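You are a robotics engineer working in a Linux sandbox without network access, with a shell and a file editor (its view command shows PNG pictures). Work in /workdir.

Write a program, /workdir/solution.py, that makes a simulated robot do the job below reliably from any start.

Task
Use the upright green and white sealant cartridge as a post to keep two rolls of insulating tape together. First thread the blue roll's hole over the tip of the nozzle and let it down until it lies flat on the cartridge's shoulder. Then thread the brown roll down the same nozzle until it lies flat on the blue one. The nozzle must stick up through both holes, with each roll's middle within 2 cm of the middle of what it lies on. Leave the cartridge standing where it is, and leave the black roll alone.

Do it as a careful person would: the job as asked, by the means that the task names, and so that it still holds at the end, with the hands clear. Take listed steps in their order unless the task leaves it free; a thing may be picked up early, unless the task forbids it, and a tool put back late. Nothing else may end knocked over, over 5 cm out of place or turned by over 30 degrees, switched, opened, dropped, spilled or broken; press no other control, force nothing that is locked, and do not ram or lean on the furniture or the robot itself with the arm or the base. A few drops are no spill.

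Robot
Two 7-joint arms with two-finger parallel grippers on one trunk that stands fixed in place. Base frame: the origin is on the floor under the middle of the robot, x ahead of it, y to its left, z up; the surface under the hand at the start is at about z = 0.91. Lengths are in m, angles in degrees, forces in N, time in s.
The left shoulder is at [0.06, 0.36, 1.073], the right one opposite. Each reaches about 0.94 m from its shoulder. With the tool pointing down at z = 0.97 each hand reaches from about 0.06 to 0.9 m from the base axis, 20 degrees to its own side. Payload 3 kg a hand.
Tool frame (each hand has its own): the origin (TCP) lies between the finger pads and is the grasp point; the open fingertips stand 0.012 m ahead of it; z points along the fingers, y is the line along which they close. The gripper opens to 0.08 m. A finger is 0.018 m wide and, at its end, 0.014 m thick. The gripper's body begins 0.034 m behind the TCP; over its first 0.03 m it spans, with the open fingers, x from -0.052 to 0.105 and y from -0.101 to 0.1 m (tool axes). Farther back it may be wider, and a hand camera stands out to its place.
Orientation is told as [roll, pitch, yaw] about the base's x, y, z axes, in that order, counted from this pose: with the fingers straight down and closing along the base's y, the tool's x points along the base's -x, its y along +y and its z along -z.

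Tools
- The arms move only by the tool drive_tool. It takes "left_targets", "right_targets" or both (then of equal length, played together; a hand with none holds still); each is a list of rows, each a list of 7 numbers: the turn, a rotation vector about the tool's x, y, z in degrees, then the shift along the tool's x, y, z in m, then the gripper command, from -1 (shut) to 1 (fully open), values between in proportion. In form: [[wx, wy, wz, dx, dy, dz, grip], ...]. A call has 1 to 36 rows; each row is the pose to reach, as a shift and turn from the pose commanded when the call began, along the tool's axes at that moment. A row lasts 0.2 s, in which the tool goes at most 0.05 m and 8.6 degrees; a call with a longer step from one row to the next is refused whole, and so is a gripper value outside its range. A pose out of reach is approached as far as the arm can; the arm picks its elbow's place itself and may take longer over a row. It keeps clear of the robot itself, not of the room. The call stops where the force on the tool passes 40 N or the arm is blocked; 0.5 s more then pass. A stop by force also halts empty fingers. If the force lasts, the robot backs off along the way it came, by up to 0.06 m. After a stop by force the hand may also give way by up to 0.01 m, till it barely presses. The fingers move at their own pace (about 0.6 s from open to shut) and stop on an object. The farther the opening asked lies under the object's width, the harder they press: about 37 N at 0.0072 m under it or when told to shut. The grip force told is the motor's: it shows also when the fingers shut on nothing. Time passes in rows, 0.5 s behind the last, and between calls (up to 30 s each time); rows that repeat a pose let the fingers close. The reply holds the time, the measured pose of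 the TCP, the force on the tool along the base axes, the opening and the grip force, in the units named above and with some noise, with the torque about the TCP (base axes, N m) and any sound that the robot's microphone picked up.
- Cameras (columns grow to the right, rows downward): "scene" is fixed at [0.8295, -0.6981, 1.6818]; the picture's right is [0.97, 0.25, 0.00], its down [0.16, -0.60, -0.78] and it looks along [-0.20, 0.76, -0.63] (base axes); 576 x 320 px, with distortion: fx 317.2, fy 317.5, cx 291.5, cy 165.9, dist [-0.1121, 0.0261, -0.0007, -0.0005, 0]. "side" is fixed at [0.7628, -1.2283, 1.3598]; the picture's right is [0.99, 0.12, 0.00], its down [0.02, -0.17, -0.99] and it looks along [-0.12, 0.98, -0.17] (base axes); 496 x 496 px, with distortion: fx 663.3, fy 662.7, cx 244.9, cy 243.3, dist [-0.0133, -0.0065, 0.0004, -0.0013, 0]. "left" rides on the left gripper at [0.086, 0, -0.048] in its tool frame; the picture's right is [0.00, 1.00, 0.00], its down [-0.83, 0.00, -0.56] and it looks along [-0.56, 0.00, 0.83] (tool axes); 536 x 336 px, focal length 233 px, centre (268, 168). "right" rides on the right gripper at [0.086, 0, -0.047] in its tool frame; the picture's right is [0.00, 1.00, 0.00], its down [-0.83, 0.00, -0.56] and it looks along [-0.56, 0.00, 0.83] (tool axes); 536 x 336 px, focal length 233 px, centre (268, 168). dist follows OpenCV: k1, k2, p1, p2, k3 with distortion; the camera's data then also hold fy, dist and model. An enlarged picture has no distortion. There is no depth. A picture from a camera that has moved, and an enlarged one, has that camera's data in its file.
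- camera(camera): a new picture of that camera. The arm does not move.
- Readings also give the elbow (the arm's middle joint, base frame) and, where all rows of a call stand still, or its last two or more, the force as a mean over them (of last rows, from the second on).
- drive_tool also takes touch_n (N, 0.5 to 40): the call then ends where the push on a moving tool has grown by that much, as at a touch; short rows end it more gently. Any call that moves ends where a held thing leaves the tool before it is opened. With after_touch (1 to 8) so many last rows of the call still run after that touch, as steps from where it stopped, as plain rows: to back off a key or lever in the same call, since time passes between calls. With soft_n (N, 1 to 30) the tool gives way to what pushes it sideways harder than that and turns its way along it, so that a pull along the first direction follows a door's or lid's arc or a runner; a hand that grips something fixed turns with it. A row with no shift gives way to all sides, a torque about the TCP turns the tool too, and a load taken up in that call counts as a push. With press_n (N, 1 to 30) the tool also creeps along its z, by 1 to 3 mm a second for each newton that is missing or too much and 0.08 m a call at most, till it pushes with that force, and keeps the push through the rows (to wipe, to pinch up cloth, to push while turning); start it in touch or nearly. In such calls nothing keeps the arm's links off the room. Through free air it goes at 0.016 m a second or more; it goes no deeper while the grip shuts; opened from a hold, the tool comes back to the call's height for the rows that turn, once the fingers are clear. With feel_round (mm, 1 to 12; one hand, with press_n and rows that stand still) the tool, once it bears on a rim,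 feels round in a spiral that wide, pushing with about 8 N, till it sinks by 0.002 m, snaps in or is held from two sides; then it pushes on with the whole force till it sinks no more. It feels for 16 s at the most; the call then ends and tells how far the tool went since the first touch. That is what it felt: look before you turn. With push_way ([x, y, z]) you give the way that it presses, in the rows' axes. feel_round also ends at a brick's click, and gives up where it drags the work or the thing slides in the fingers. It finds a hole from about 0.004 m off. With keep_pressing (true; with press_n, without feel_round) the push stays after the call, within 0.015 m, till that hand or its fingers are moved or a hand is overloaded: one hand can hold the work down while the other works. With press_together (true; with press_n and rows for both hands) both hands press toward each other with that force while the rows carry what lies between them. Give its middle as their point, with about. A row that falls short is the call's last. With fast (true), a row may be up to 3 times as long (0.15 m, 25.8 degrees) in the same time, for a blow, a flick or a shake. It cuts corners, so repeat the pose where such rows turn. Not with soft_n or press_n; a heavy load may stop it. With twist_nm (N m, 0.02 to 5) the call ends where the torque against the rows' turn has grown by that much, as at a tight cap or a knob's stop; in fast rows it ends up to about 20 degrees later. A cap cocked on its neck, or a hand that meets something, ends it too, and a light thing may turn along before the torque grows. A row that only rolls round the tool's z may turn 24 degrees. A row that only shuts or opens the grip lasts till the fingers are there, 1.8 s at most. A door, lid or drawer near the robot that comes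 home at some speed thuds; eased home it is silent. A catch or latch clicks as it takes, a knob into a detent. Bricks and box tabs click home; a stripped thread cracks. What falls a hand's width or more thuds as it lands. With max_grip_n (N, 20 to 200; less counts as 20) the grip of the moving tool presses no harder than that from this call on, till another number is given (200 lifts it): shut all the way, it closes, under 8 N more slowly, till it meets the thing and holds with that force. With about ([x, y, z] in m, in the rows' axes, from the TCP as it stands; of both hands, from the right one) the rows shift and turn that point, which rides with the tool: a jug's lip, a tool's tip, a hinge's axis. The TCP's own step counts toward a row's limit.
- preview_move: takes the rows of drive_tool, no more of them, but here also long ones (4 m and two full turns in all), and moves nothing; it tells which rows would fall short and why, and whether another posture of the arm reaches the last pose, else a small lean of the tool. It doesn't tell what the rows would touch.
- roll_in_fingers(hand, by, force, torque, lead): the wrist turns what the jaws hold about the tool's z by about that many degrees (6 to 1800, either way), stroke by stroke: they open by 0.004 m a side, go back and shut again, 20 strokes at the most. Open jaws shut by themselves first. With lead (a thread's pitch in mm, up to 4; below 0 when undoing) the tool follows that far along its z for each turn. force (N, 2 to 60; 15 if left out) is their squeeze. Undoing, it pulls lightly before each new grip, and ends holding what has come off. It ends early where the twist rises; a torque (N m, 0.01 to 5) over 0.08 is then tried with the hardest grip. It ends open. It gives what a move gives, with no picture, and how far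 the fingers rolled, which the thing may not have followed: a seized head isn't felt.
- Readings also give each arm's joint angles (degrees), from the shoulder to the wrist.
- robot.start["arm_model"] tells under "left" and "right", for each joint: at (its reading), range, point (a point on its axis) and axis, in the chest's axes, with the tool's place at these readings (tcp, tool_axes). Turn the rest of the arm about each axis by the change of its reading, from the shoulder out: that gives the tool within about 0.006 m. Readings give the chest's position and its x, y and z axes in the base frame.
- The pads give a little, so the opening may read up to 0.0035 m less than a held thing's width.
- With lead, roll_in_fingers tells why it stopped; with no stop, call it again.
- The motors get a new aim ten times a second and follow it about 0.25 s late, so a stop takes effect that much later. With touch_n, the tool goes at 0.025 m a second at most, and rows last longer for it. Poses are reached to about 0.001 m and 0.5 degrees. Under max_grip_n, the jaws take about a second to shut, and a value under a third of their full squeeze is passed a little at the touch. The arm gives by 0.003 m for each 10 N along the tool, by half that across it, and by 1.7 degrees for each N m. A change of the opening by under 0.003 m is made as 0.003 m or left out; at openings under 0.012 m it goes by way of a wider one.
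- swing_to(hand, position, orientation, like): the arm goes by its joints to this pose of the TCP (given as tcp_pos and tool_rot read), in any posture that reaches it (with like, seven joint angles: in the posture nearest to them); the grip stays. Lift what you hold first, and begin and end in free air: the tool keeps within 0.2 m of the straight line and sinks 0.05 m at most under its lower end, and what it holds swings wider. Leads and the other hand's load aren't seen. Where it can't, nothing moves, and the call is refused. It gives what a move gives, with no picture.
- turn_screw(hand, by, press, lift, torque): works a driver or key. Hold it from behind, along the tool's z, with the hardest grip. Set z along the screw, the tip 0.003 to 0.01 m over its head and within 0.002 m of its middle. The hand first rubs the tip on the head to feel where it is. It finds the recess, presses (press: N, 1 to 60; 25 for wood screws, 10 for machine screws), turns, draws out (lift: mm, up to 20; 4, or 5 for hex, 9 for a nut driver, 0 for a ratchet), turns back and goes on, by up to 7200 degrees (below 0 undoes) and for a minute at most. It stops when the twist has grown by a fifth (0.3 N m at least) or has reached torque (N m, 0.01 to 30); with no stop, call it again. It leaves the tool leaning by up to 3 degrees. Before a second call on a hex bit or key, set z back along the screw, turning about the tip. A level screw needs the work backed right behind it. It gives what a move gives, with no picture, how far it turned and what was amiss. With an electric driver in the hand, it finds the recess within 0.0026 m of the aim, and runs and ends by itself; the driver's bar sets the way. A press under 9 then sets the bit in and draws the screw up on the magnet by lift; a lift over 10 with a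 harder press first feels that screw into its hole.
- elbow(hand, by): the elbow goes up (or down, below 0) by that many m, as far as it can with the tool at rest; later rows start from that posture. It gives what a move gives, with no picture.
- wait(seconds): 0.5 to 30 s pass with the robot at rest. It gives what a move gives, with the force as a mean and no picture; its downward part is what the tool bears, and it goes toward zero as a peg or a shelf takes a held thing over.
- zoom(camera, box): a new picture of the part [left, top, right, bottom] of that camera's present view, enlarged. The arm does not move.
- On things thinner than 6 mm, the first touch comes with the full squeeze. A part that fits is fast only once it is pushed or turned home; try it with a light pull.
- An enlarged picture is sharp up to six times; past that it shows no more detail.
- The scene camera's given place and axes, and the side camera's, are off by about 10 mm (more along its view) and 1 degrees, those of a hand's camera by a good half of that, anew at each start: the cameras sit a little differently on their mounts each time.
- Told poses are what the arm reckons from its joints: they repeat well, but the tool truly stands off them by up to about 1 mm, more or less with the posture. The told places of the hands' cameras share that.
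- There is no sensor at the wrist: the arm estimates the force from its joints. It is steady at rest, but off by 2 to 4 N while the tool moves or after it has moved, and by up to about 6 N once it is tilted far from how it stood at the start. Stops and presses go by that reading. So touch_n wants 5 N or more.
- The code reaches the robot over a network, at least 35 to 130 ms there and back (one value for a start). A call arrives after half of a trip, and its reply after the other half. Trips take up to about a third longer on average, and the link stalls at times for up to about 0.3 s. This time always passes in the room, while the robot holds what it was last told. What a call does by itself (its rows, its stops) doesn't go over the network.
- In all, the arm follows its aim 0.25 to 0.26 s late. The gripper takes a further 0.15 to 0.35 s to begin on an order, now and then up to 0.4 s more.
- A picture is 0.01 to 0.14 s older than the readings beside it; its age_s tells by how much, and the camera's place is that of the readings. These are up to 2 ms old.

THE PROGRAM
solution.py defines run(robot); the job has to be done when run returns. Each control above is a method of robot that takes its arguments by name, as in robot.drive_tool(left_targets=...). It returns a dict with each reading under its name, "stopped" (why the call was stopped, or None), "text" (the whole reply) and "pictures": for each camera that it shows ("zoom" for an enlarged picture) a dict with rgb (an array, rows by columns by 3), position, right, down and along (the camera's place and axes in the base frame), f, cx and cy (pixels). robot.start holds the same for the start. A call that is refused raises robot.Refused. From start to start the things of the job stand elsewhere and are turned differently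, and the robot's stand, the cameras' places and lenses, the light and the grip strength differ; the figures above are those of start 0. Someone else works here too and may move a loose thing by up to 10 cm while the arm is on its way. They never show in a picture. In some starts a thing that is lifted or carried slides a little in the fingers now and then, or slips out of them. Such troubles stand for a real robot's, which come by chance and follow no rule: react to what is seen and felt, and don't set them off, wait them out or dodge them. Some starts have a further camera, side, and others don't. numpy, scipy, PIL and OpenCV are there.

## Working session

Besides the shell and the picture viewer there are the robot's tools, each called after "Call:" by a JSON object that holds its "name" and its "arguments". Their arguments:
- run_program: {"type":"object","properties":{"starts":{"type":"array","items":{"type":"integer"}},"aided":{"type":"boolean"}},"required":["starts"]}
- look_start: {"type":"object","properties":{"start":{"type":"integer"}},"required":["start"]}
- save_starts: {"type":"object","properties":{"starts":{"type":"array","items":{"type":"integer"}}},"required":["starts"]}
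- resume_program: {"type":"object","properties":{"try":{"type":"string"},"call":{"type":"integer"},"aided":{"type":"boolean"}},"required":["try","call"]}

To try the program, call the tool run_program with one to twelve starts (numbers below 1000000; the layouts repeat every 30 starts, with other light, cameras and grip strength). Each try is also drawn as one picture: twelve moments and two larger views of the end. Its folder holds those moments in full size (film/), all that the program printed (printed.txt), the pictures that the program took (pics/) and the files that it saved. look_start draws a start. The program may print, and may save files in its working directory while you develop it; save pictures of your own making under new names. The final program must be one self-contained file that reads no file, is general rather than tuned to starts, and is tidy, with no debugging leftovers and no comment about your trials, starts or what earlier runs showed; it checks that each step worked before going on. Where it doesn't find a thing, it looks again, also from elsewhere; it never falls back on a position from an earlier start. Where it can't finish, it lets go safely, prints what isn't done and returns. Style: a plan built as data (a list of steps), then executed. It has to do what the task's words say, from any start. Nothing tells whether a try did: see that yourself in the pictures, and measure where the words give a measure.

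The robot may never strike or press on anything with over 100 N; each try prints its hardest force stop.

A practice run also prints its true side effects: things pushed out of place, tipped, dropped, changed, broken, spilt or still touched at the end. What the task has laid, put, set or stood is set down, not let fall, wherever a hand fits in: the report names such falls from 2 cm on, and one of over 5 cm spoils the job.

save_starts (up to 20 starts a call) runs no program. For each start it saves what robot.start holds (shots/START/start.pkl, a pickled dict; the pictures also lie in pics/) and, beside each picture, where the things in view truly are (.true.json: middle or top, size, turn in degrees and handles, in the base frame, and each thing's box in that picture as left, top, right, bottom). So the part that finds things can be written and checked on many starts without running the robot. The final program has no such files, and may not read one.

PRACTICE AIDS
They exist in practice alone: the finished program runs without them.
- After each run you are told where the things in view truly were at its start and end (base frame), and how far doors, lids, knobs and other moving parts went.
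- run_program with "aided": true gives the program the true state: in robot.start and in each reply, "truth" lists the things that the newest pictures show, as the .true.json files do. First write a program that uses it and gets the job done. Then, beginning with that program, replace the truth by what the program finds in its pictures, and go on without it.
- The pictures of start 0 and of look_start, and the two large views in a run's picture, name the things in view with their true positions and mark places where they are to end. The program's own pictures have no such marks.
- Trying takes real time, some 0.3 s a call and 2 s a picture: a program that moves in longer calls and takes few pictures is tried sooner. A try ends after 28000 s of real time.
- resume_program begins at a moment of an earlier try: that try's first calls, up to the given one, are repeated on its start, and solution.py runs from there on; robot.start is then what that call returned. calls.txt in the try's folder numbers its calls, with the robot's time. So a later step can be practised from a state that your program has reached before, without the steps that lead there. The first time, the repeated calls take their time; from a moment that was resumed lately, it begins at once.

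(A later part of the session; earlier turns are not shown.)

```bash
cd /workdir && ls && cat src/p0_head.py src/p1_arm.py src/p2_plan.py
```

```text
build.py
core.py
feas.py
kin.py
mont.py
pics
room0.py
rooms0.pkl
rooms1.pkl
runs
shots
show.py
solution.py
src
start0
t_find.py
t_mount.py
t_plan.py
t_rolls.py
tab.py
util.py
v
vis.py
"""Threads the blue and then the brown roll of tape onto the nozzle of the sealant cartridge.

A roll is taken across its rim with the hand tilted, so that the nozzle passes in front of the hand's
body and the hand's camera looks down through the roll's hole. Lengths are in m.
"""
from collections import namedtuple

import cv2
import numpy as np
from scipy.ndimage import maximum_filter, maximum_filter1d, uniform_filter1d
from scipy.spatial.distance import cdist
from scipy.spatial.transform import Rotation

HANDS = ("right", "left")
UP = np.array([0.0, 0.0, 1.0])

# The furniture: a counter between a tall panel, a back wall and a sink.
COUNTER_Z, COUNTER_DEPTH, PANEL_THICKNESS, PANEL_SEAM = 0.91, 0.605, 0.03, 0.002
SINK_FROM_PANEL, SINK_FRONT, SINK_BACK, SINK_Z = 0.445, 0.02, 0.505, 0.945

# The things: a roll of tape, and the cartridge with the heights at which its print changes colour.
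ROLL_R, CORE_R, HOLE_R, ROLL_H = 0.034, 0.0193, 0.0187, 0.019
TUBE_R, NOZZLE_R, SHOULDER_Z, TIP_Z = 0.024, 0.008, COUNTER_Z + 0.216, COUNTER_Z + 0.283
LABEL_Z = COUNTER_Z + np.array([0.007, 0.027, 0.083, 0.2065])


def unit(vectors):
    return vectors / np.maximum(np.linalg.norm(vectors, axis=-1, keepdims=True), 1e-12)


def dot(a, b):
    return (a * b).sum(-1, keepdims=True)


def turned(rotvec):
    return Rotation.from_rotvec(rotvec).as_matrix()


def circle(count):
    angle = (np.arange(count) + 0.5) * 2 * np.pi / count
    return np.stack([np.cos(angle), np.sin(angle), 0 * angle], -1)


def forward(heading):
    angle = np.radians(heading)
    return np.stack([np.cos(angle), np.sin(angle), 0 * angle], -1)


def aim(heading, tilt):
    """Tool axes with the fingers tilted from straight down toward a heading, and the camera on that side."""
    heading, tilt = np.broadcast_arrays(heading, np.radians(tilt))
    ahead, sine, cosine = forward(heading), np.sin(tilt)[..., None], np.cos(tilt)[..., None]
    x, z = ahead * cosine + UP * sine, ahead * sine - UP * cosine
    return np.stack([x, np.cross(z, x), z], -1)


class Corner:
    """The counter's front corner at the tall panel: u runs to the back wall, v into the panel."""

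    def __init__(self, x, y, yaw):
        self.pose = np.array([x, y, yaw])
        self.origin = np.array([x, y, 0.0])
        self.axes = turned([0, 0, yaw])

    def local(self, points):
        return (points - self.origin) @ self.axes

    def place(self, u, v, z=COUNTER_Z):
        return self.origin + np.stack(np.broadcast_arrays(u, v, z), -1) @ self.axes.T


class Scene:
    """What is known of the room: the corner, the cartridge's foot and the middles of the rolls."""

    def __init__(self):
        self.corner = None
        self.cartridge = None
        self.rolls = {}
        self.threaded = []

    def seat(self):
        """Where the middle of the next roll is to lie: on the cartridge's axis, as far as the walls allow."""
        u, v, _ = self.corner.local(self.cartridge)
        room = ROLL_R + 0.001
        u -= np.clip(u + room - COUNTER_DEPTH, 0, 0.005)
        v -= np.clip(v + room, 0, 0.005)
        return self.corner.place(u, v, SHOULDER_Z + (len(self.threaded) + 0.5) * ROLL_H)


# ---------------------------------------------------------------------------------------------- the arms

UPPER_ARM, FOREARM, CRANK, WRIST, TOOL = 0.316, 0.384, 0.0825, 0.088, 0.207
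RIGHT_SHOULDER = np.array([0.06, -0.36, 1.073])
LINK_STEPS = [(0, 0, 0), (0, 0, -1), (0, UPPER_ARM, 1), (CRANK, 0, 1), (-CRANK, FOREARM, -1), (0, 0, 1),
              (WRIST, 0, 1)]
JOINT_SIGN, JOINT_ZERO = np.array([1, 1, 1, -1, 1, -1, 1]), np.radians([0, 0, 0, 0, 0, 180, 180])
JOINT_LOW, JOINT_HIGH = np.radians([(-164, 164), (-99, 99), (-164, 164), (6, 174), (-164, 164), (-33, 179),
                                    (-209, 119)]).T


def chain(start, end, radius, count):
    return [(*point, radius) for point in np.linspace(start, end, count)]


# Balls (x, y, z, radius) that cover the links, by the index of each link's frame, and the hand.
LINK_BALLS = {
    1: chain((0, 0, -0.075), (0, 0, 0.075), 0.066, 3) + chain((0, -0.08, 0.03), (0, -0.17, 0), 0.066, 3),
    2: chain((0, 0, -0.1), (0.02, 0.01, -0.05), 0.064, 2) + chain((CRANK, 0.02, 0), (CRANK, 0.06, 0), 0.064, 2),
    3: chain((0, 0, 0.02), (0, 0, 0.06), 0.064, 2) + chain((-0.06, 0.05, 0.01), (-CRANK, 0.1, 0), 0.064, 2),
    4: [(0, 0, -0.225, 0.066), (0, 0.04, -0.18, 0.058)] + chain((0, 0.075, -0.14), (0, 0.09, -0.05), 0.042, 4)
    + chain((0, 0.04, 0), (0, 0.082, 0), 0.06, 2),
    5: [(0, 0, 0.008, 0.06), (0.045, 0.02, 0.005, 0.06)] + chain((WRIST, 0.04, 0), (WRIST, -0.015, 0), 0.058, 3),
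}
HAND_BALLS = ([(0, 0, -0.135, 0.05), (0.05, 0, -0.088, 0.016), (0.092, 0, -0.07, 0.021)]
              + chain((0, -0.07, -0.125), (0, 0.07, -0.125), 0.03, 2)
              + chain((0, -0.078, -0.092), (0, 0.078, -0.092), 0.026, 7)
              + chain((0, -0.078, -0.064), (0, 0.078, -0.064), 0.026, 7)
              + chain((0, -0.081, -0.05), (0, 0.081, -0.05), 0.0195, 11)
              + [(-0.041, y, z, 0.0135) for y in (-0.007, 0.007) for z in (-0.056, -0.075)]
              + [(0, side * y, z, r) for side in (-1, 1)
                 for y, z, r in ((0.047, 0.002, 0.0115), (0.051, -0.012, 0.011), (0.056, -0.026, 0.013))])
FIRST_FOREARM_BALL, FIRST_HAND_BALL = np.cumsum([len(balls) for balls in LINK_BALLS.values()])[[2, 4]]


class Arm:
    """The kinematics of one arm, for many postures at once. The left arm mirrors the right one."""

    def __init__(self, hand):
        self.hand = hand
        self.mirror = np.array([1, 1 if hand == "right" else -1, 1])
        self.shoulder = RIGHT_SHOULDER * self.mirror

    def frames(self, joints):
        """Origin and axes of the seven joints and of the tool."""
        angles = np.atleast_2d(joints) * JOINT_SIGN + JOINT_ZERO
        axes, origin = np.tile(np.eye(3), (len(angles), 1, 1)), RIGHT_SHOULDER
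        frames = []
        for angle, (across, along, twist) in zip(angles.T[..., None], LINK_STEPS):
            x, y, z = axes.transpose(2, 0, 1)
            if twist:
                y, z = twist * z, -twist * y
            origin = origin + across * x + along * z
            cosine, sine = np.cos(angle), np.sin(angle)
            axes = np.stack([cosine * x + sine * y, cosine * y - sine * x, z], -1)
            frames.append((origin * self.mirror, axes * self.mirror[:, None]))
        origin = origin + TOOL * axes[..., 2]
        return frames + [(origin * self.mirror, axes * self.mirror[:, None] * self.mirror)]

    def tool(self, joints):
        return self.frames(joints)[-1]

    def balls(self, joints, load=()):
        """Middles and radii of the balls that cover the arm, the hand and a load given in tool axes."""
        frames, middles, radii = self.frames(joints), [], []
        for index, balls in [*LINK_BALLS.items(), (7, [*HAND_BALLS, *load])]:
            balls, (origin, axes) = np.array(balls), frames[index]
            middles.append(origin[:, None] + balls[:, :3] @ axes.transpose(0, 2, 1))
            radii.append(balls[:, 3])
        return np.concatenate(middles, 1), np.concatenate(radii)

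    def postures(self, positions, axes, step=4):
        """The postures that reach these tool poses, for steps of the last joint, and the pose of each."""
        positions = np.atleast_2d(positions) * self.mirror
        axes = axes.reshape(-1, 3, 3) * self.mirror[:, None] * self.mirror
        last = np.arange(JOINT_LOW[6], JOINT_HIGH[6], np.radians(step)) + JOINT_ZERO[6]
        pose = np.repeat(np.arange(len(positions)), len(last))
        t7 = np.tile(last, len(positions))[:, None]
        x7, y7, z7 = axes[pose].transpose(2, 0, 1)
        x6, y6, z6 = np.cos(t7) * x7 - np.sin(t7) * y7, -z7, np.sin(t7) * x7 + np.cos(t7) * y7
        span = RIGHT_SHOULDER - (positions[pose] - TOOL * z7 - WRIST * x6)
        upper, fore = np.hypot(UPPER_ARM, CRANK), np.hypot(FOREARM, CRANK)
        found = []
        with np.errstate(invalid="ignore", divide="ignore"):
            t4 = -(np.arctan(CRANK / UPPER_ARM) + np.arctan(CRANK / FOREARM)
                   + np.arccos((dot(span, span) - upper ** 2 - fore ** 2) / (2 * upper * fore)))
            c4, s4 = np.cos(t4), np.sin(t4)
            across, along = CRANK * (1 - c4) - UPPER_ARM * s4, CRANK * s4 - UPPER_ARM * c4 - FOREARM
            for wrist in (1, -1):
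                t6 = (np.arctan2(dot(span, x6), dot(span, y6))
                      + wrist * np.arccos(along / np.hypot(dot(span, x6), dot(span, y6))))
                x5, z5 = np.cos(t6) * x6 - np.sin(t6) * y6, np.sin(t6) * x6 + np.cos(t6) * y6
                t5 = np.arctan2(dot(span, z6) / across, dot(span, x5) / across)
                x4 = np.cos(t5) * x5 + np.sin(t5) * z6
                x3, z3 = c4 * x4 - s4 * z5, s4 * x4 + c4 * z5
                for flip in (1, -1):
                    t1, t2 = np.arctan2(flip * z3[:, 1:2], flip * z3[:, :1]), flip * np.arccos(z3[:, 2:])
                    x2 = np.hstack([np.cos(t1) * np.cos(t2), np.sin(t1) * np.cos(t2), -np.sin(t2)])
                    t3 = np.arctan2(dot(x3, np.hstack([-np.sin(t1), np.cos(t1), 0 * t1])), dot(x3, x2))
                    joints = (np.hstack([t1, t2, t3, t4, t5, t6, t7]) - JOINT_ZERO) * JOINT_SIGN
                    found.append(JOINT_LOW + (joints - JOINT_LOW) % (2 * np.pi))
            joints = np.concatenate(found)
            valid = (joints < JOINT_HIGH).all(1)
        return joints[valid], np.tile(pose, len(found))[valid]

    def follow(self, joints, position, axes, steps):
        """The postures along a straight move of the tool with the least joint motion, and the miss at its end."""
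        joints, path = np.atleast_2d(joints), []
        for left in [*range(steps, 0, -1), 1, 1]:
            *frames, (tcp, tool_axes) = self.frames(joints)
            turn = Rotation.from_matrix(axes @ tool_axes.transpose(0, 2, 1)).as_rotvec()
            error = np.concatenate([position - tcp, turn], 1)
            spin = np.stack([frame[..., 2] for _, frame in frames], 1) * JOINT_SIGN[:, None] * self.mirror[1]
            lever = tcp[:, None] - np.stack([origin for origin, _ in frames], 1)
            jacobian = np.concatenate([np.cross(spin, lever), spin], 2)
            damped = jacobian.transpose(0, 2, 1) @ jacobian + 1e-5 * np.eye(6)
            joints = joints + (jacobian @ np.linalg.solve(damped, error[..., None] / left))[..., 0]
            path.append(joints)
        return np.stack(path[:steps - 1] + path[-1:], 1), np.linalg.norm(error[:, :3], axis=1)


# ---------------------------------------------------------------------------------------- planning moves

LEAST_CLEARANCE, TRANSIT_CLEARANCE, SWING_DRIFT = 0.003, 0.035, 0.015
HEADINGS = np.arange(-180, 180, 4.0)
THREADING_TILTS, OTHER_TILTS = (40, 45, 50, 55), (-28, -14, 0, 15, 30)
LONGEST_SWING = np.radians([40, 35, 40, 35, 45, 40, 120])
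LOOKOUTS = [(0.15, -0.22), (0.36, -0.22), (0.2, -0.55), (0.36, -0.38), (0.25, -0.12)]
RELAY_COST = 16
OVER_TIP_Z = TIP_Z + ROLL_H / 2 + 0.011


class Hold(namedtuple("Hold", "tilt middle")):
    """A roll in the fingers: the tool's tilt at which it is level, and its middle in tool axes."""

    @classmethod
    def from_counter(cls, tilt):
        """The hold on a lying roll, as deep as the fingertips and the hand's underside allow."""
        sine, cosine = np.sin(np.radians(tilt)), np.cos(np.radians(tilt))
        height = max(0.012 * cosine + 0.009 * abs(sine) + 0.0025, 0.052 * sine - 0.047 * cosine + 0.004)
        return cls(tilt, np.array([0.006 * sine, 0, ROLL_H / 2 - height]) @ aim(0, tilt))

    def roll_axes(self):
        return aim(0, self.tilt).T

    def balls(self):
        return [(*point, 0.011) for point in self.middle + (ROLL_R - 0.011) * circle(10) @ self.roll_axes().T]

    def tool_pose(self, middle, heading, back=0.0, rise=0.0, lean=0.0):
        """The tool's pose that has the roll at a middle, or set back, raised and leaned from there."""
        axes = aim(heading, self.tilt + lean)
        return middle - back * forward(heading) + rise * UP - axes @ self.middle, axes


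class Space:
    """The free space of one arm among the furniture, the things, the other arm and the trunk."""

    def __init__(self, arm, scene, other_arm=None, handled=None, load=None):
        self.arm, self.scene, self.other_arm = arm, scene, other_arm
        self.load = load.balls() if load else ()
        self.posts = [(scene.cartridge, TUBE_R, SHOULDER_Z), (scene.cartridge, NOZZLE_R / 2, TIP_Z)]
        self.posts += [(middle, ROLL_R, middle[2] + ROLL_H / 2)
                       for colour, middle in scene.rolls.items() if colour != handled]

    def clearance(self, joints, drift=0.0):
        """The least gap between the arm and anything else for each posture, if the links may drift so far."""
        middles, radii = self.arm.balls(joints.reshape(-1, 7), self.load)
        of_hand = np.arange(len(radii)) >= FIRST_HAND_BALL
        x, y, z = middles.transpose(2, 0, 1)
        u, v, _ = self.scene.corner.local(middles).transpose(2, 0, 1)

        def outside(*overshoots):
            return np.sqrt(sum(np.maximum(overshoot, 0) ** 2 for overshoot in overshoots))

        gaps = [outside(-u, -v, v - PANEL_THICKNESS), COUNTER_DEPTH - u,
                outside(-u, z - COUNTER_Z) + 0.012 * of_hand, outside(-u, v + SINK_FROM_PANEL, z - SINK_Z),
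                outside(-u - 0.1, 0.55 - v), np.hypot(x + 0.14, y) - 0.08, z - 0.8]
        gaps += [outside(np.hypot(x - at[0], y - at[1]) - radius, z - top) for at, radius, top in self.posts]
        gap = np.min(gaps, 0)
        far = slice(FIRST_FOREARM_BALL, None)
        to_mount = outside(np.hypot(x - RIGHT_SHOULDER[0], np.abs(y) + RIGHT_SHOULDER[1]), z - RIGHT_SHOULDER[2])
        gap[:, far] = np.minimum(gap, to_mount - 0.13)[:, far]
        if self.other_arm is not None:
            others, other_radii = self.other_arm
            between = cdist(middles.reshape(-1, 3), others[0]) - other_radii - 0.02
            gap = np.minimum(gap, between.min(1).reshape(gap.shape))
        return (gap - radii - drift * ~of_hand).min(1).reshape(joints.shape[:-1])

    def overhang(self, points):
        """How far these points are from lying well over the counter."""
        return np.maximum(0.05 - self.scene.corner.local(points)[..., 0], 0)

    def strain(self, paths):
        """A cost for each path: small gaps, joints near their ends and a stretched elbow; inf if unusable."""
        gap = self.clearance(paths).min(1)
        spare = np.degrees(np.minimum(paths - JOINT_LOW, JOINT_HIGH - paths).min((1, 2)))
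        bend = np.degrees(paths[..., 3].min(1))
        cost = (12 * np.maximum(1 - gap / 0.02, 0) ** 2 + 3 * np.maximum(1 - gap / 0.06, 0)
                + 6 * np.maximum(1 - spare / 22, 0) ** 2 + 8 * np.maximum((62 - bend) / 27, 0) ** 2)
        return np.where((gap > LEAST_CLEARANCE) & (spare > 4) & (bend > 35), cost, np.inf)

    def trace(self, joints, poses):
        """The paths from these postures through tool poses, and the cost of each."""
        path, missed = [np.atleast_2d(joints)[:, None]], False
        for position, axes in poses:
            length = np.linalg.norm(position - self.arm.tool(path[-1][:, -1])[0], axis=1).max()
            leg, miss = self.arm.follow(path[-1][:, -1], position, axes, int(length / 0.025) + 2)
            path.append(leg)
            missed = missed | (miss > 0.001)
        path = np.concatenate(path, 1)
        travel = np.abs(np.diff(path, axis=1)).max(2).sum(1)
        return path, np.where(missed, np.inf, self.strain(path) + travel)

    def route(self, start, goal, over_counter=False):
        """Postures whose straight joint-space links lead clear of everything to the goal, or None."""
        ends = np.array([start, goal])
        end_gaps, end_points = self.clearance(ends, SWING_DRIFT), self.arm.tool(ends)[0]
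        overhang = self.overhang(end_points).max() + 0.01 if over_counter else np.inf
        random = np.random.default_rng(0)

        def passable(a, b, wanted):
            """The postures from a toward b up to the first that comes too near something."""
            line = np.linspace(a, b, int(np.abs(b - a).max() / 0.035) + 2)
            points = self.arm.tool(line)[0]
            needed = np.minimum((end_gaps - 0.002 + 0.06 * cdist(line, ends)).min(1), wanted)
            good = ((self.clearance(line, SWING_DRIFT) >= needed) & (self.overhang(points) <= overhang)
                    & (oddness(line) <= oddness(ends).max() + 0.1))
            return line if good.all() else line[:good.argmin()]

        def linked(a, b, wanted):
            return np.allclose(passable(a, b, wanted)[-1:].sum(0), b)

        def grow(tree, target, wanted):
            nearest = min(tree, key=lambda branch: np.abs(branch[-1] - target).sum())
            line = passable(nearest[-1], target, wanted)
            if len(line) < 2:
                return None
            tree.append(nearest + [line[-1]])
            return tree[-1]

        for wanted in (TRANSIT_CLEARANCE, TRANSIT_CLEARANCE / 2):
            if linked(start, goal, wanted):
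                return [goal]
            trees, routes = ([[start]], [[goal]]), []
            for attempt in range(500):
                target = start + random.random() * (goal - start) + random.normal(0, 0.25 + attempt / 500, 7)
                side = attempt % 2
                one = grow(trees[side], np.clip(target, JOINT_LOW + 0.25, JOINT_HIGH - 0.25), wanted)
                two = one and grow(trees[1 - side], one[-1], wanted)
                if two and np.allclose(one[-1], two[-1]):
                    chain_of_postures = (one + two[-2::-1])[::1 - 2 * side]
                    routes.append(shortened(chain_of_postures, lambda a, b: linked(a, b, wanted)))
                    if len(routes) == 5:
                        break
            if routes:
                return min(routes, key=lambda r: np.linalg.norm(np.diff(r, axis=0), axis=1).sum())[1:]
        return None


def oddness(joints):
    """How far a posture leans back or hangs its elbow out; a swing lands true only where this is small."""
    degrees = np.degrees(joints)
    return np.maximum(-42 - degrees[..., 1], 0) / 10 + np.maximum(np.abs(degrees[..., 2]) - 70, 0) / 15


def shortened(postures, linked):
    """A route without the postures that can be skipped."""
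    kept, index = [postures[0]], 0
    while index < len(postures) - 1:
        index = next((k for k in range(len(postures) - 1, index + 1, -1) if linked(kept[-1], postures[k])),
                     index + 1)
        kept.append(postures[index])
    return kept


# A visit: a posture to swing to, from which straight moves through the stops (back, rise, lean) lead to the work.
Visit = namedtuple("Visit", "cost heading stops entry")

COUNTER_STOPS = [[(0.1, 0.26, 0), (0.04, 0.08, 0), (0.012, 0.028, 0), (0, 0, 0)],
                 [(0.02, 0.26, 0), (0.01, 0.08, 0), (0, 0.028, 0), (0, 0, 0)],
                 [(0.04, 0.12, 0), (0.02, 0.07, 0), (0, 0.028, 0), (0, 0, 0)]]


def nozzle_stops(seat):
    rise = OVER_TIP_Z - seat[2]
    return [[(0.125, rise, lean), (short, rise, lean), (0, 0, 0)] for short, lean in ((0, 0), (0.003, 10), (0.005, 18))]


def plan_visits(space, hold, middle, choices, joints, shunned=()):
    """The best ways for a hand that has, or is to have, this hold to bring it to a middle."""
    arm, visits = space.arm, []
    postures, pose = arm.postures(*hold.tool_pose(middle, HEADINGS))
    if not len(postures):
        return visits
    first_cost = space.strain(postures[:, None]) + oddness(postures) + 0.5 * np.linalg.norm(postures - joints, axis=1)
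    best = [k for k in np.argsort(first_cost)[:250] if np.isfinite(first_cost[k])]
    if not best:
        return visits
    postures, headings = postures[best], HEADINGS[pose[best]]
    for rank, stops in enumerate(choices):
        poses = [hold.tool_pose(middle, headings, *stop) for stop in stops[-2::-1]]
        paths, costs = space.trace(postures, poses)
        entries = paths[:, -1]
        costs = (costs + 1.5 * rank + 0.5 * np.linalg.norm(entries - joints, axis=1) + 3 * oddness(entries)
                 + 25 * space.overhang(poses[-1][0])
                 + 4 * np.maximum(1 - space.clearance(entries, SWING_DRIFT) / TRANSIT_CLEARANCE, 0) ** 2)
        for entry in shunned:
            costs += 2 * np.maximum(1 - np.linalg.norm(entries - entry, axis=1) / 0.5, 0)
        best = costs.argmin()
        if np.isfinite(costs[best]):
            visits.append(Visit(costs[best], headings[best], stops, entries[best]))
    return sorted(visits, key=lambda visit: visit.cost)


def adjust_visit(space, hold, middle, visit, stop, joints):
    """The visit at the best nearby heading from this posture and stop on, with the tool's poses; or None."""
    turns = np.arange(-16, 17, 2)
    poses = [hold.tool_pose(middle, visit.heading + turns, *rest) for rest in visit.stops[stop:]]
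    _, costs = space.trace(np.tile(joints, (len(turns), 1)), poses)
    best = (costs + 0.03 * np.abs(turns)).argmin()
    if not np.isfinite(costs[best]):
        return None
    return visit._replace(heading=visit.heading + turns[best]), [(p[best], axes[best]) for p, axes in poses]
```

```bash
cd /workdir && cat src/p3_vision.py
```

```text
# ------------------------------------------------------------------------------------------------ seeing

# Weights of the logarithmic red, green and blue.
LIGHT, GREEN, BLUE, TAN = np.array([[1 / 3] * 3, [-0.5, 1, -0.5], [-1, 0, 1], [0.7, 0.5, -0.2]])
ROLL_HUES = {"blue": np.array([-0.6, -0.6, 0.9]), "brown": np.array([0.9, -0.7, -0.5]), "black": -0.9 * LIGHT}

Fit = namedtuple("Fit", "values share")


class View:
    """A picture in logarithmic colours, with the camera that took it and the hand that carries the camera."""

    def __init__(self, picture, tool=None, mount=np.zeros(6)):
        self.log = cv2.GaussianBlur(np.log(picture["rgb"].astype(np.float32) + 16), (0, 0), 0.7)
        told_axes = np.array([picture[key] for key in ("right", "down", "along")], float).T
        self.eye = picture["position"] + told_axes @ mount[:3]
        self.axes = told_axes @ turned(mount[3:])
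        self.focal = np.array([picture["f"], picture.get("fy", picture["f"])])
        self.centre = np.array([picture["cx"], picture["cy"]]) - 0.5
        self.dist = picture.get("dist")
        self.tool, self.cartridge = tool, None

    def project(self, points):
        local = (points - self.eye) @ self.axes
        ahead = local[..., 2:] > 0.01
        xy = local[..., :2] / np.where(ahead, local[..., 2:], 1)
        if self.dist is not None:
            k1, k2, p1, p2, k3 = self.dist
            r2, cross = dot(xy, xy), 2 * xy[..., :1] * xy[..., 1:]
            ahead = ahead & (r2 < 2)
            xy = xy * (1 + r2 * (k1 + r2 * (k2 + r2 * k3))) + cross * [p1, p2] + (r2 + 2 * xy ** 2) * [p2, p1]
        return np.where(ahead, xy * self.focal + self.centre, -1e3)

    def inside(self, pixels):
        return ((pixels > 2) & (pixels < np.array(self.log.shape[1::-1]) - 3)).all(-1)

    def colours(self, pixels):
        flat = np.clip(pixels, -1e3, 1e4).reshape(-1, 2).astype(np.float32)
        padded = np.resize(flat, (-(-len(flat) // 256), 256, 2))
        values = cv2.remap(self.log, padded, None, cv2.INTER_LINEAR, borderMode=cv2.BORDER_REPLICATE)
        return values.reshape(-1, 3)[:len(flat)].reshape(*pixels.shape[:-1], 3)

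    def sample(self, points):
        """The colours at these points of the room; nan outside the picture."""
        pixels = self.project(points)
        return np.where(self.inside(pixels)[..., None], self.colours(pixels), np.nan)

    def normals(self, points, tangent, side):
        """The pixels of points on edges, and the direction across each edge toward its side."""
        pixels = self.project(points)
        normal = unit(self.project(points + 1e-4 * tangent) - pixels)[:, ::-1] * [1, -1]
        return pixels, normal * np.sign(dot(self.project(points + 1e-4 * side) - pixels, normal))

    def sees(self, points):
        """Which points lie in the picture, and not behind the cartridge or the camera's own fingers."""
        seen = self.inside(self.project(points))
        if self.cartridge is not None:
            rays = (points - self.eye)[..., None, :] * np.linspace(0.3, 0.98, 70)[:, None] + self.eye
            within = np.linalg.norm((rays - self.cartridge)[..., :2], axis=-1) < TUBE_R - 0.003
            seen &= ~(within & (rays[..., 2] < SHOULDER_Z - 0.005)).any(-1)
        if self.tool is not None:
            position, axes, width = self.tool
            eye, local = (self.eye - position) @ axes, (points - position) @ axes
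            for x in (0.0105, 0.0, -0.0105):
                share = (x - eye[0]) / np.minimum(local[..., 0] - eye[0], -1e-6)
                hit = eye + share[..., None] * (local - eye)
                aside, z = np.abs(hit[..., 1]) - width / 2, hit[..., 2]
                thickness = 0.0155 + np.clip(-0.006 - z, 0, 0.016)
                seen &= ~((share < 1) & (z < 0.0135) & (aside > -0.001) & (aside < thickness))
        return seen


class Outline:
    """Points on a thing's edges: each has a tangent, a side, and the change of colour toward that side."""

    def __init__(self):
        self.parts = []

    def add(self, points, tangent, side, change, shown=True, thin_line=False):
        count = len(points)
        self.parts.append([points] + [np.broadcast_to(v, (count, 3)) for v in (tangent, side, change)]
                          + [np.broadcast_to(v, count) for v in (shown, thin_line)])
        return self

    def edge(self, start, end, count, side, change, shown=True):
        return self.add(np.linspace(start, end, count), unit(np.subtract(end, start)), side, change, shown)

    def arrays(self):
        return [np.concatenate(column) for column in zip(*self.parts)]


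def fit_outline(view, outline_of, guess, spread, reaches, faintest=0.06):
    """Moves a model's values until its outline lies on the picture's edges, sought so many pixels far.

    Gives the values, and the share of the outline in view that lies on an edge.
    """
    guess, spread = np.array(guess, float), np.array(spread, float)
    values, share = guess, 0.0
    for reach in reaches:
        *columns, shown, thin_line = outline_of(values).arrays()
        use = shown & view.sees(columns[0])
        if use.sum() < max(12, 0.3 * shown.sum()):
            return Fit(values, 0.0)
        points, tangent, side, change = (column[use] for column in columns)
        pixels, normal = view.normals(points, tangent, side)
        steps = np.arange(-reach - 2, reach + 2.1, 0.5)
        profile = (view.colours(pixels[:, None] + steps[:, None] * normal[:, None]) * change[:, None]).sum(-1)
        flanks = profile[:, :-8], profile[:, 8:]
        ridge = profile[:, 4:-4] - np.maximum(*flanks) / 2 - sum(flanks) / 4
        response = np.where(thin_line[use, None], ridge, profile[:, 6:-2] - profile[:, 2:-6])
        steps = steps[4:-4]
        peak = (response * np.exp(-0.5 * (steps / reach) ** 2))[:, 1:-1].argmax(1) + 1
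        before, top, after = (response[np.arange(len(peak)), peak + k] for k in (-1, 0, 1))
        between = 0.25 * (after - before) / np.maximum(2 * top - before - after, 1e-6)
        offset, strength = steps[peak] + np.clip(between, -0.5, 0.5), np.clip(top / faintest - 0.5, 0, 1)
        slope = np.hstack([dot(view.project(outline_of(values + nudge).arrays()[0][use]) - pixels, normal)
                           for nudge in 0.01 * np.diag(spread)]) / 0.01
        move = np.zeros(len(values))
        for scale in np.geomspace(reach, max(0.5, reach / 6), 6):
            weighted = slope.T * strength / (1 + ((offset - slope @ move) / scale) ** 2) ** 2 / 2
            move = np.linalg.solve(weighted @ slope + np.eye(len(values)),
                                   weighted @ offset + (guess - values) / spread)
        values = values + move * spread
        share = float(np.mean((np.abs(offset - slope @ move) < 1.2) & (top > faintest)))
    return Fit(values, share)


def pad_outline(width):
    """The edges of the two dark finger pads as the hand's camera sees them, in tool axes."""
    half, thick, root, back, tip = 0.00875, 0.009, 0.0082, -0.0055, 0.01
    outline = Outline()
    for s in (1, -1):
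        y = s * width / 2
        (outline
         .edge((half, y + s * thick, back + 0.001), (half, y + s * thick, tip - 0.002), 12, (0, s, 0), LIGHT)
         .edge((half - 0.003, y + s * root, back), (0.002 - half, y + s * root, back), 10, (0, s, 0), LIGHT)
         .edge((half - 0.0003, y + s * 0.001, tip), (half - 0.0003, y + s * 0.008, tip), 8, (0, 0, 1), LIGHT)
         .edge((-half, y + s * 0.001, back), (-half, y + s * 0.007, back), 8, (0, 0, -1), LIGHT)
         .edge((-half, y, back + 0.0005), (-half, y, back + 0.005), 5, (0, -s, 0), LIGHT))
    return outline


def find_mount(picture, tool):
    """How a hand's camera truly sits, as shift and turn in its own axes, from where it shows the pads."""
    view, (position, axes, width) = View(picture), tool
    points, tangent, side, change, _, _ = pad_outline(width).arrays()
    points, tangent, side = position + points @ axes.T, tangent @ axes.T, side @ axes.T
    shifts = np.mgrid[-12:13, -12:13, -22:23:2].reshape(3, -1).T / 1000
    pixels, (_, normal) = view.project(points - (shifts @ view.axes.T)[:, None]), view.normals(points, tangent, side)
    contrast = (view.colours(pixels + 2.5 * normal) - view.colours(pixels - 2.5 * normal)) @ LIGHT
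    guess = shifts[np.clip(contrast, -0.2, 0.7).sum(1).argmax()]

    def outline_of(values):
        local = ((points - view.eye) @ view.axes - values[:3]) @ turned([0, 0, values[3]])
        return Outline().add(view.eye + local @ view.axes.T, tangent, side, change)

    values, share = fit_outline(view, outline_of, [*guess, 0], [0.005, 0.005, 0.005, 0.008], (4, 3, 2), 0.12)
    return Fit(np.insert(values, 3, [0, 0]), share)


def search_corner(views, near):
    """The corner whose panel, back wall and sink edges best match the pictures, round a point on the counter."""
    cell, best, found = 0.008, -np.inf, None
    u, v = np.mgrid[-0.72:0.72:cell, -0.8:0.6:cell]

    def edge(grid, axis, length, full, middle):
        step = np.nan_to_num(np.roll(grid, -1, axis) - np.roll(grid, 1, axis))
        run = uniform_filter1d(np.clip(step / full, -1, 1), round(length / cell), 1 - axis)
        return np.roll(maximum_filter1d(run, 3, axis), [-round(m / cell) for m in middle], (0, 1))

    for yaw in np.radians(np.arange(-72, 73, 3)):
        points, score = Corner(*near[:2], yaw).place(u, v), 0
        for view in views:
            colours = view.sample(points)
            light, blue = colours @ LIGHT, colours @ BLUE
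            score = (score + 2 * edge(-light, 1, COUNTER_DEPTH, 0.3, (COUNTER_DEPTH / 2, 0))
                     + edge(light, 0, SINK_FROM_PANEL, 0.2, (COUNTER_DEPTH, -SINK_FROM_PANEL / 2))
                     + edge(-blue, 1, 0.48, 0.15, ((SINK_FRONT + SINK_BACK) / 2, -SINK_FROM_PANEL))
                     + edge(blue, 0, 0.4, 0.15, (SINK_FRONT, -SINK_FROM_PANEL - 0.2)))
        score[(u > 0.02) | (u < -COUNTER_DEPTH) | (v < 0) | (v > 0.55)] = -np.inf
        if score.max() > best:
            best, found = score.max(), Corner(*points.reshape(-1, 3)[score.argmax(), :2], yaw)
    return found


def fit_corner(view, corner, spread=(0.006, 0.006, 0.012), reaches=(6, 4, 2)):
    """The corner's pose from the edges of the panel, the back wall and the sink."""
    facing, rim, sink = corner.local(view.eye)[1] < -0.02, COUNTER_Z + 0.002, -SINK_FROM_PANEL

    def outline_of(pose):
        at, (u, v, _) = Corner(*pose).place, Corner(*pose).axes.T
        return (Outline()
                .edge(at(0.02, -PANEL_SEAM), at(COUNTER_DEPTH - 0.02, -PANEL_SEAM), 70, -v, LIGHT, facing)
                .edge(at(0, 0, COUNTER_Z + 0.02), at(0, 0, COUNTER_Z + 0.4), 20, -u, LIGHT, facing)
                .edge(at(COUNTER_DEPTH, -0.03), at(COUNTER_DEPTH, -0.5), 30, u, LIGHT, facing)
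                .edge(at(SINK_FRONT + 0.02, sink, rim), at(SINK_BACK - 0.02, sink, rim), 25, -v, BLUE)
                .edge(at(SINK_FRONT, sink - 0.03, rim), at(SINK_FRONT, sink - 0.3, rim), 12, u, BLUE)
                .edge(at(SINK_BACK, sink - 0.03, rim), at(SINK_BACK, sink - 0.3, rim), 12, -u, BLUE))

    return fit_outline(view, outline_of, corner.pose, spread, reaches)


def search_cartridge(views, near=(0.6, 0), reach=(0.55, 1), step=0.008):
    """The foot's place at which the pictures best show the green label between white, and how well they do."""
    x, y = (np.arange(middle - half, middle + half, step) for middle, half in zip(near, reach))
    feet = np.stack(np.meshgrid(x, y, 0.0), -1).reshape(-1, 1, 3)
    label = np.linspace(LABEL_Z[2] + 0.012, LABEL_Z[3] - 0.012, 6)[:, None] * UP
    white = np.array([LABEL_Z[1:3].mean(), LABEL_Z[2] - 0.012, LABEL_Z[3] + 0.012])[:, None] * UP
    score = 0
    for view in views:
        toward = unit((view.eye - feet) * [1, 1, 0])
        front, aside = feet + TUBE_R * toward, 1.7 * TUBE_R * np.cross(UP, toward)
        on, band, plain, left, right = (
            np.clip(np.nan_to_num(view.sample(points) @ GREEN) / 0.3 - 0.5, 0, 1).mean(1)
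            for points in (front + label, front + LABEL_Z[:2].mean() * UP, front + white,
                           feet + aside + label, feet - aside + label))
        score = score + np.maximum(on + 0.3 * band - plain - (left + right) / 2, 0)
    return Fit(feet[score.argmax(), 0, :2], score.max())


def fit_cartridge(view, guess, capped=False):
    """The place of the cartridge's foot from the edges of its label, whose top a threaded roll may hide."""
    ring = circle(48)

    def outline_of(xy):
        foot = np.array([*xy, 0.0])
        gap = max(np.linalg.norm((view.eye - foot)[:2]), ROLL_R + 0.001)
        toward, cosine = (view.eye - foot) * [1, 1, 0] / gap, TUBE_R / gap
        top = LABEL_Z[3]
        if capped:
            top = min(top, SHOULDER_Z - (view.eye[2] - SHOULDER_Z) * ROLL_R * 0.8 / gap)
        outline = Outline()
        for s in (1, -1):
            out = cosine * toward + s * np.sqrt(1 - cosine ** 2) * np.cross(UP, toward)
            line = np.linspace(LABEL_Z[2] + 0.005, LABEL_Z[3] - 0.005, 16)[:, None] * UP
            outline.add(foot + TUBE_R * out + line, UP, -out, GREEN, line[:, 2] < top)
        for z, green_side in zip(LABEL_Z[1:], (-UP, UP, -UP)):
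            outline.add(foot + TUBE_R * ring + z * UP, np.cross(UP, ring), green_side, GREEN,
                        (ring @ toward > cosine + 0.2) & (z <= top))
        return outline

    return fit_outline(view, outline_of, guess[:2], (0.01, 0.01), (7, 4, 2))


def roll_outline(view, middle, axes, colour, through=False):
    """A roll's outer edges, the thin light line of its core and, if one sees through it, the hole's lower edge."""
    ring, up, hue = circle(48) @ axes.T, axes[:, 2], ROLL_HUES[colour]
    tangent, top, bottom = np.cross(up, ring), middle + ROLL_H / 2 * up, middle - ROLL_H / 2 * up
    facing = dot(view.eye - middle - ROLL_R * ring, ring)[:, 0] > 0
    return (Outline()
            .add(top + (ROLL_R - 0.0003) * ring, tangent, -ring, hue, ~facing)
            .add(bottom + (ROLL_R - 0.0003) * ring, tangent, -ring, hue, facing)
            .add(top + CORE_R * ring, tangent, ring, TAN, thin_line=True)
            .add(bottom + HOLE_R * ring, tangent, -ring, LIGHT,
                 through & (dot(view.eye - middle - HOLE_R * ring, ring)[:, 0] < -0.008)))


def roll_contrast(view, middles):
    """The colour of a lying roll's face less that of its surroundings, for each of these middles."""
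    tops = middles[..., None, :] + ROLL_H / 2 * UP
    face = view.sample(tops + np.concatenate([radius * circle(10) for radius in (0.0235, 0.03)]))
    around = view.sample(tops + 0.054 * circle(12))
    order = np.argsort(-(around @ LIGHT), -1)[..., 3:5, None]
    return face - np.take_along_axis(around, order, -2).mean(-2, keepdims=True)


def roll_colour(contrast):
    """The colour that a roll's contrast with the counter stands for, or None."""
    light, green, blue = contrast @ LIGHT, contrast @ GREEN, contrast @ BLUE
    if not (light < -0.2 and green < 0.08):
        return None
    return "blue" if blue > 0.25 else "brown" if blue < -0.135 else "black"


def find_rolls(view, corner):
    """The rolls that a picture shows lying on the counter, as a fit of the middle for each colour."""
    grid = corner.place(*np.mgrid[0:COUNTER_DEPTH - 0.02:0.005, -0.8:-0.02:0.005], COUNTER_Z + ROLL_H / 2)
    contrast, found = np.nan_to_num(roll_contrast(view, grid)), {}
    score = np.clip(np.maximum(-contrast @ LIGHT, contrast @ ROLL_HUES["blue"]) / 0.5, -0.3, 1).mean(-1)
    score += 0.1 * np.clip(-contrast @ LIGHT, 0, 1).mean(-1)
    peaks = (score == maximum_filter(score, 9)) & (score > 0.35)
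    for index in np.argsort(-score[peaks])[:10]:
        guess, colour = grid[peaks][index], roll_colour(np.median(contrast[peaks][index], 0))
        if colour is None:
            continue
        xy, share = fit_outline(view, lambda xy: roll_outline(view, np.append(xy, guess[2]), np.eye(3), colour),
                                guess[:2], (0.006, 0.006), (7, 4, 2))
        if share > max(0.5, found[colour].share if colour in found else 0):
            found[colour] = Fit(np.append(xy, guess[2]), share)
    return found


def fit_hold(view, hold, colour):
    """How the roll sits in the fingers of the camera's own hand."""
    position, axes, _ = view.tool

    def outline_of(values):
        trial = Hold(values[3], values[:3])
        return roll_outline(view, position + axes @ trial.middle, axes @ trial.roll_axes(), colour, through=True)

    values, share = fit_outline(view, outline_of, [*hold.middle, hold.tilt], (0.004, 0.001, 0.004, 5), (14, 8, 4, 2))
    return Fit(Hold(values[3], values[:3]), share)


def fit_threaded(view, guess, colour):
    """The middle and the lean (a rotation vector's x and y) of a roll on the cartridge."""

    def outline_of(values):
        return roll_outline(view, values[:3], turned([*values[3:], 0]), colour)

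    return fit_outline(view, outline_of, [*guess, 0, 0], (0.005, 0.005, 0.004, 0.12, 0.12), (10, 6, 3, 2))
```

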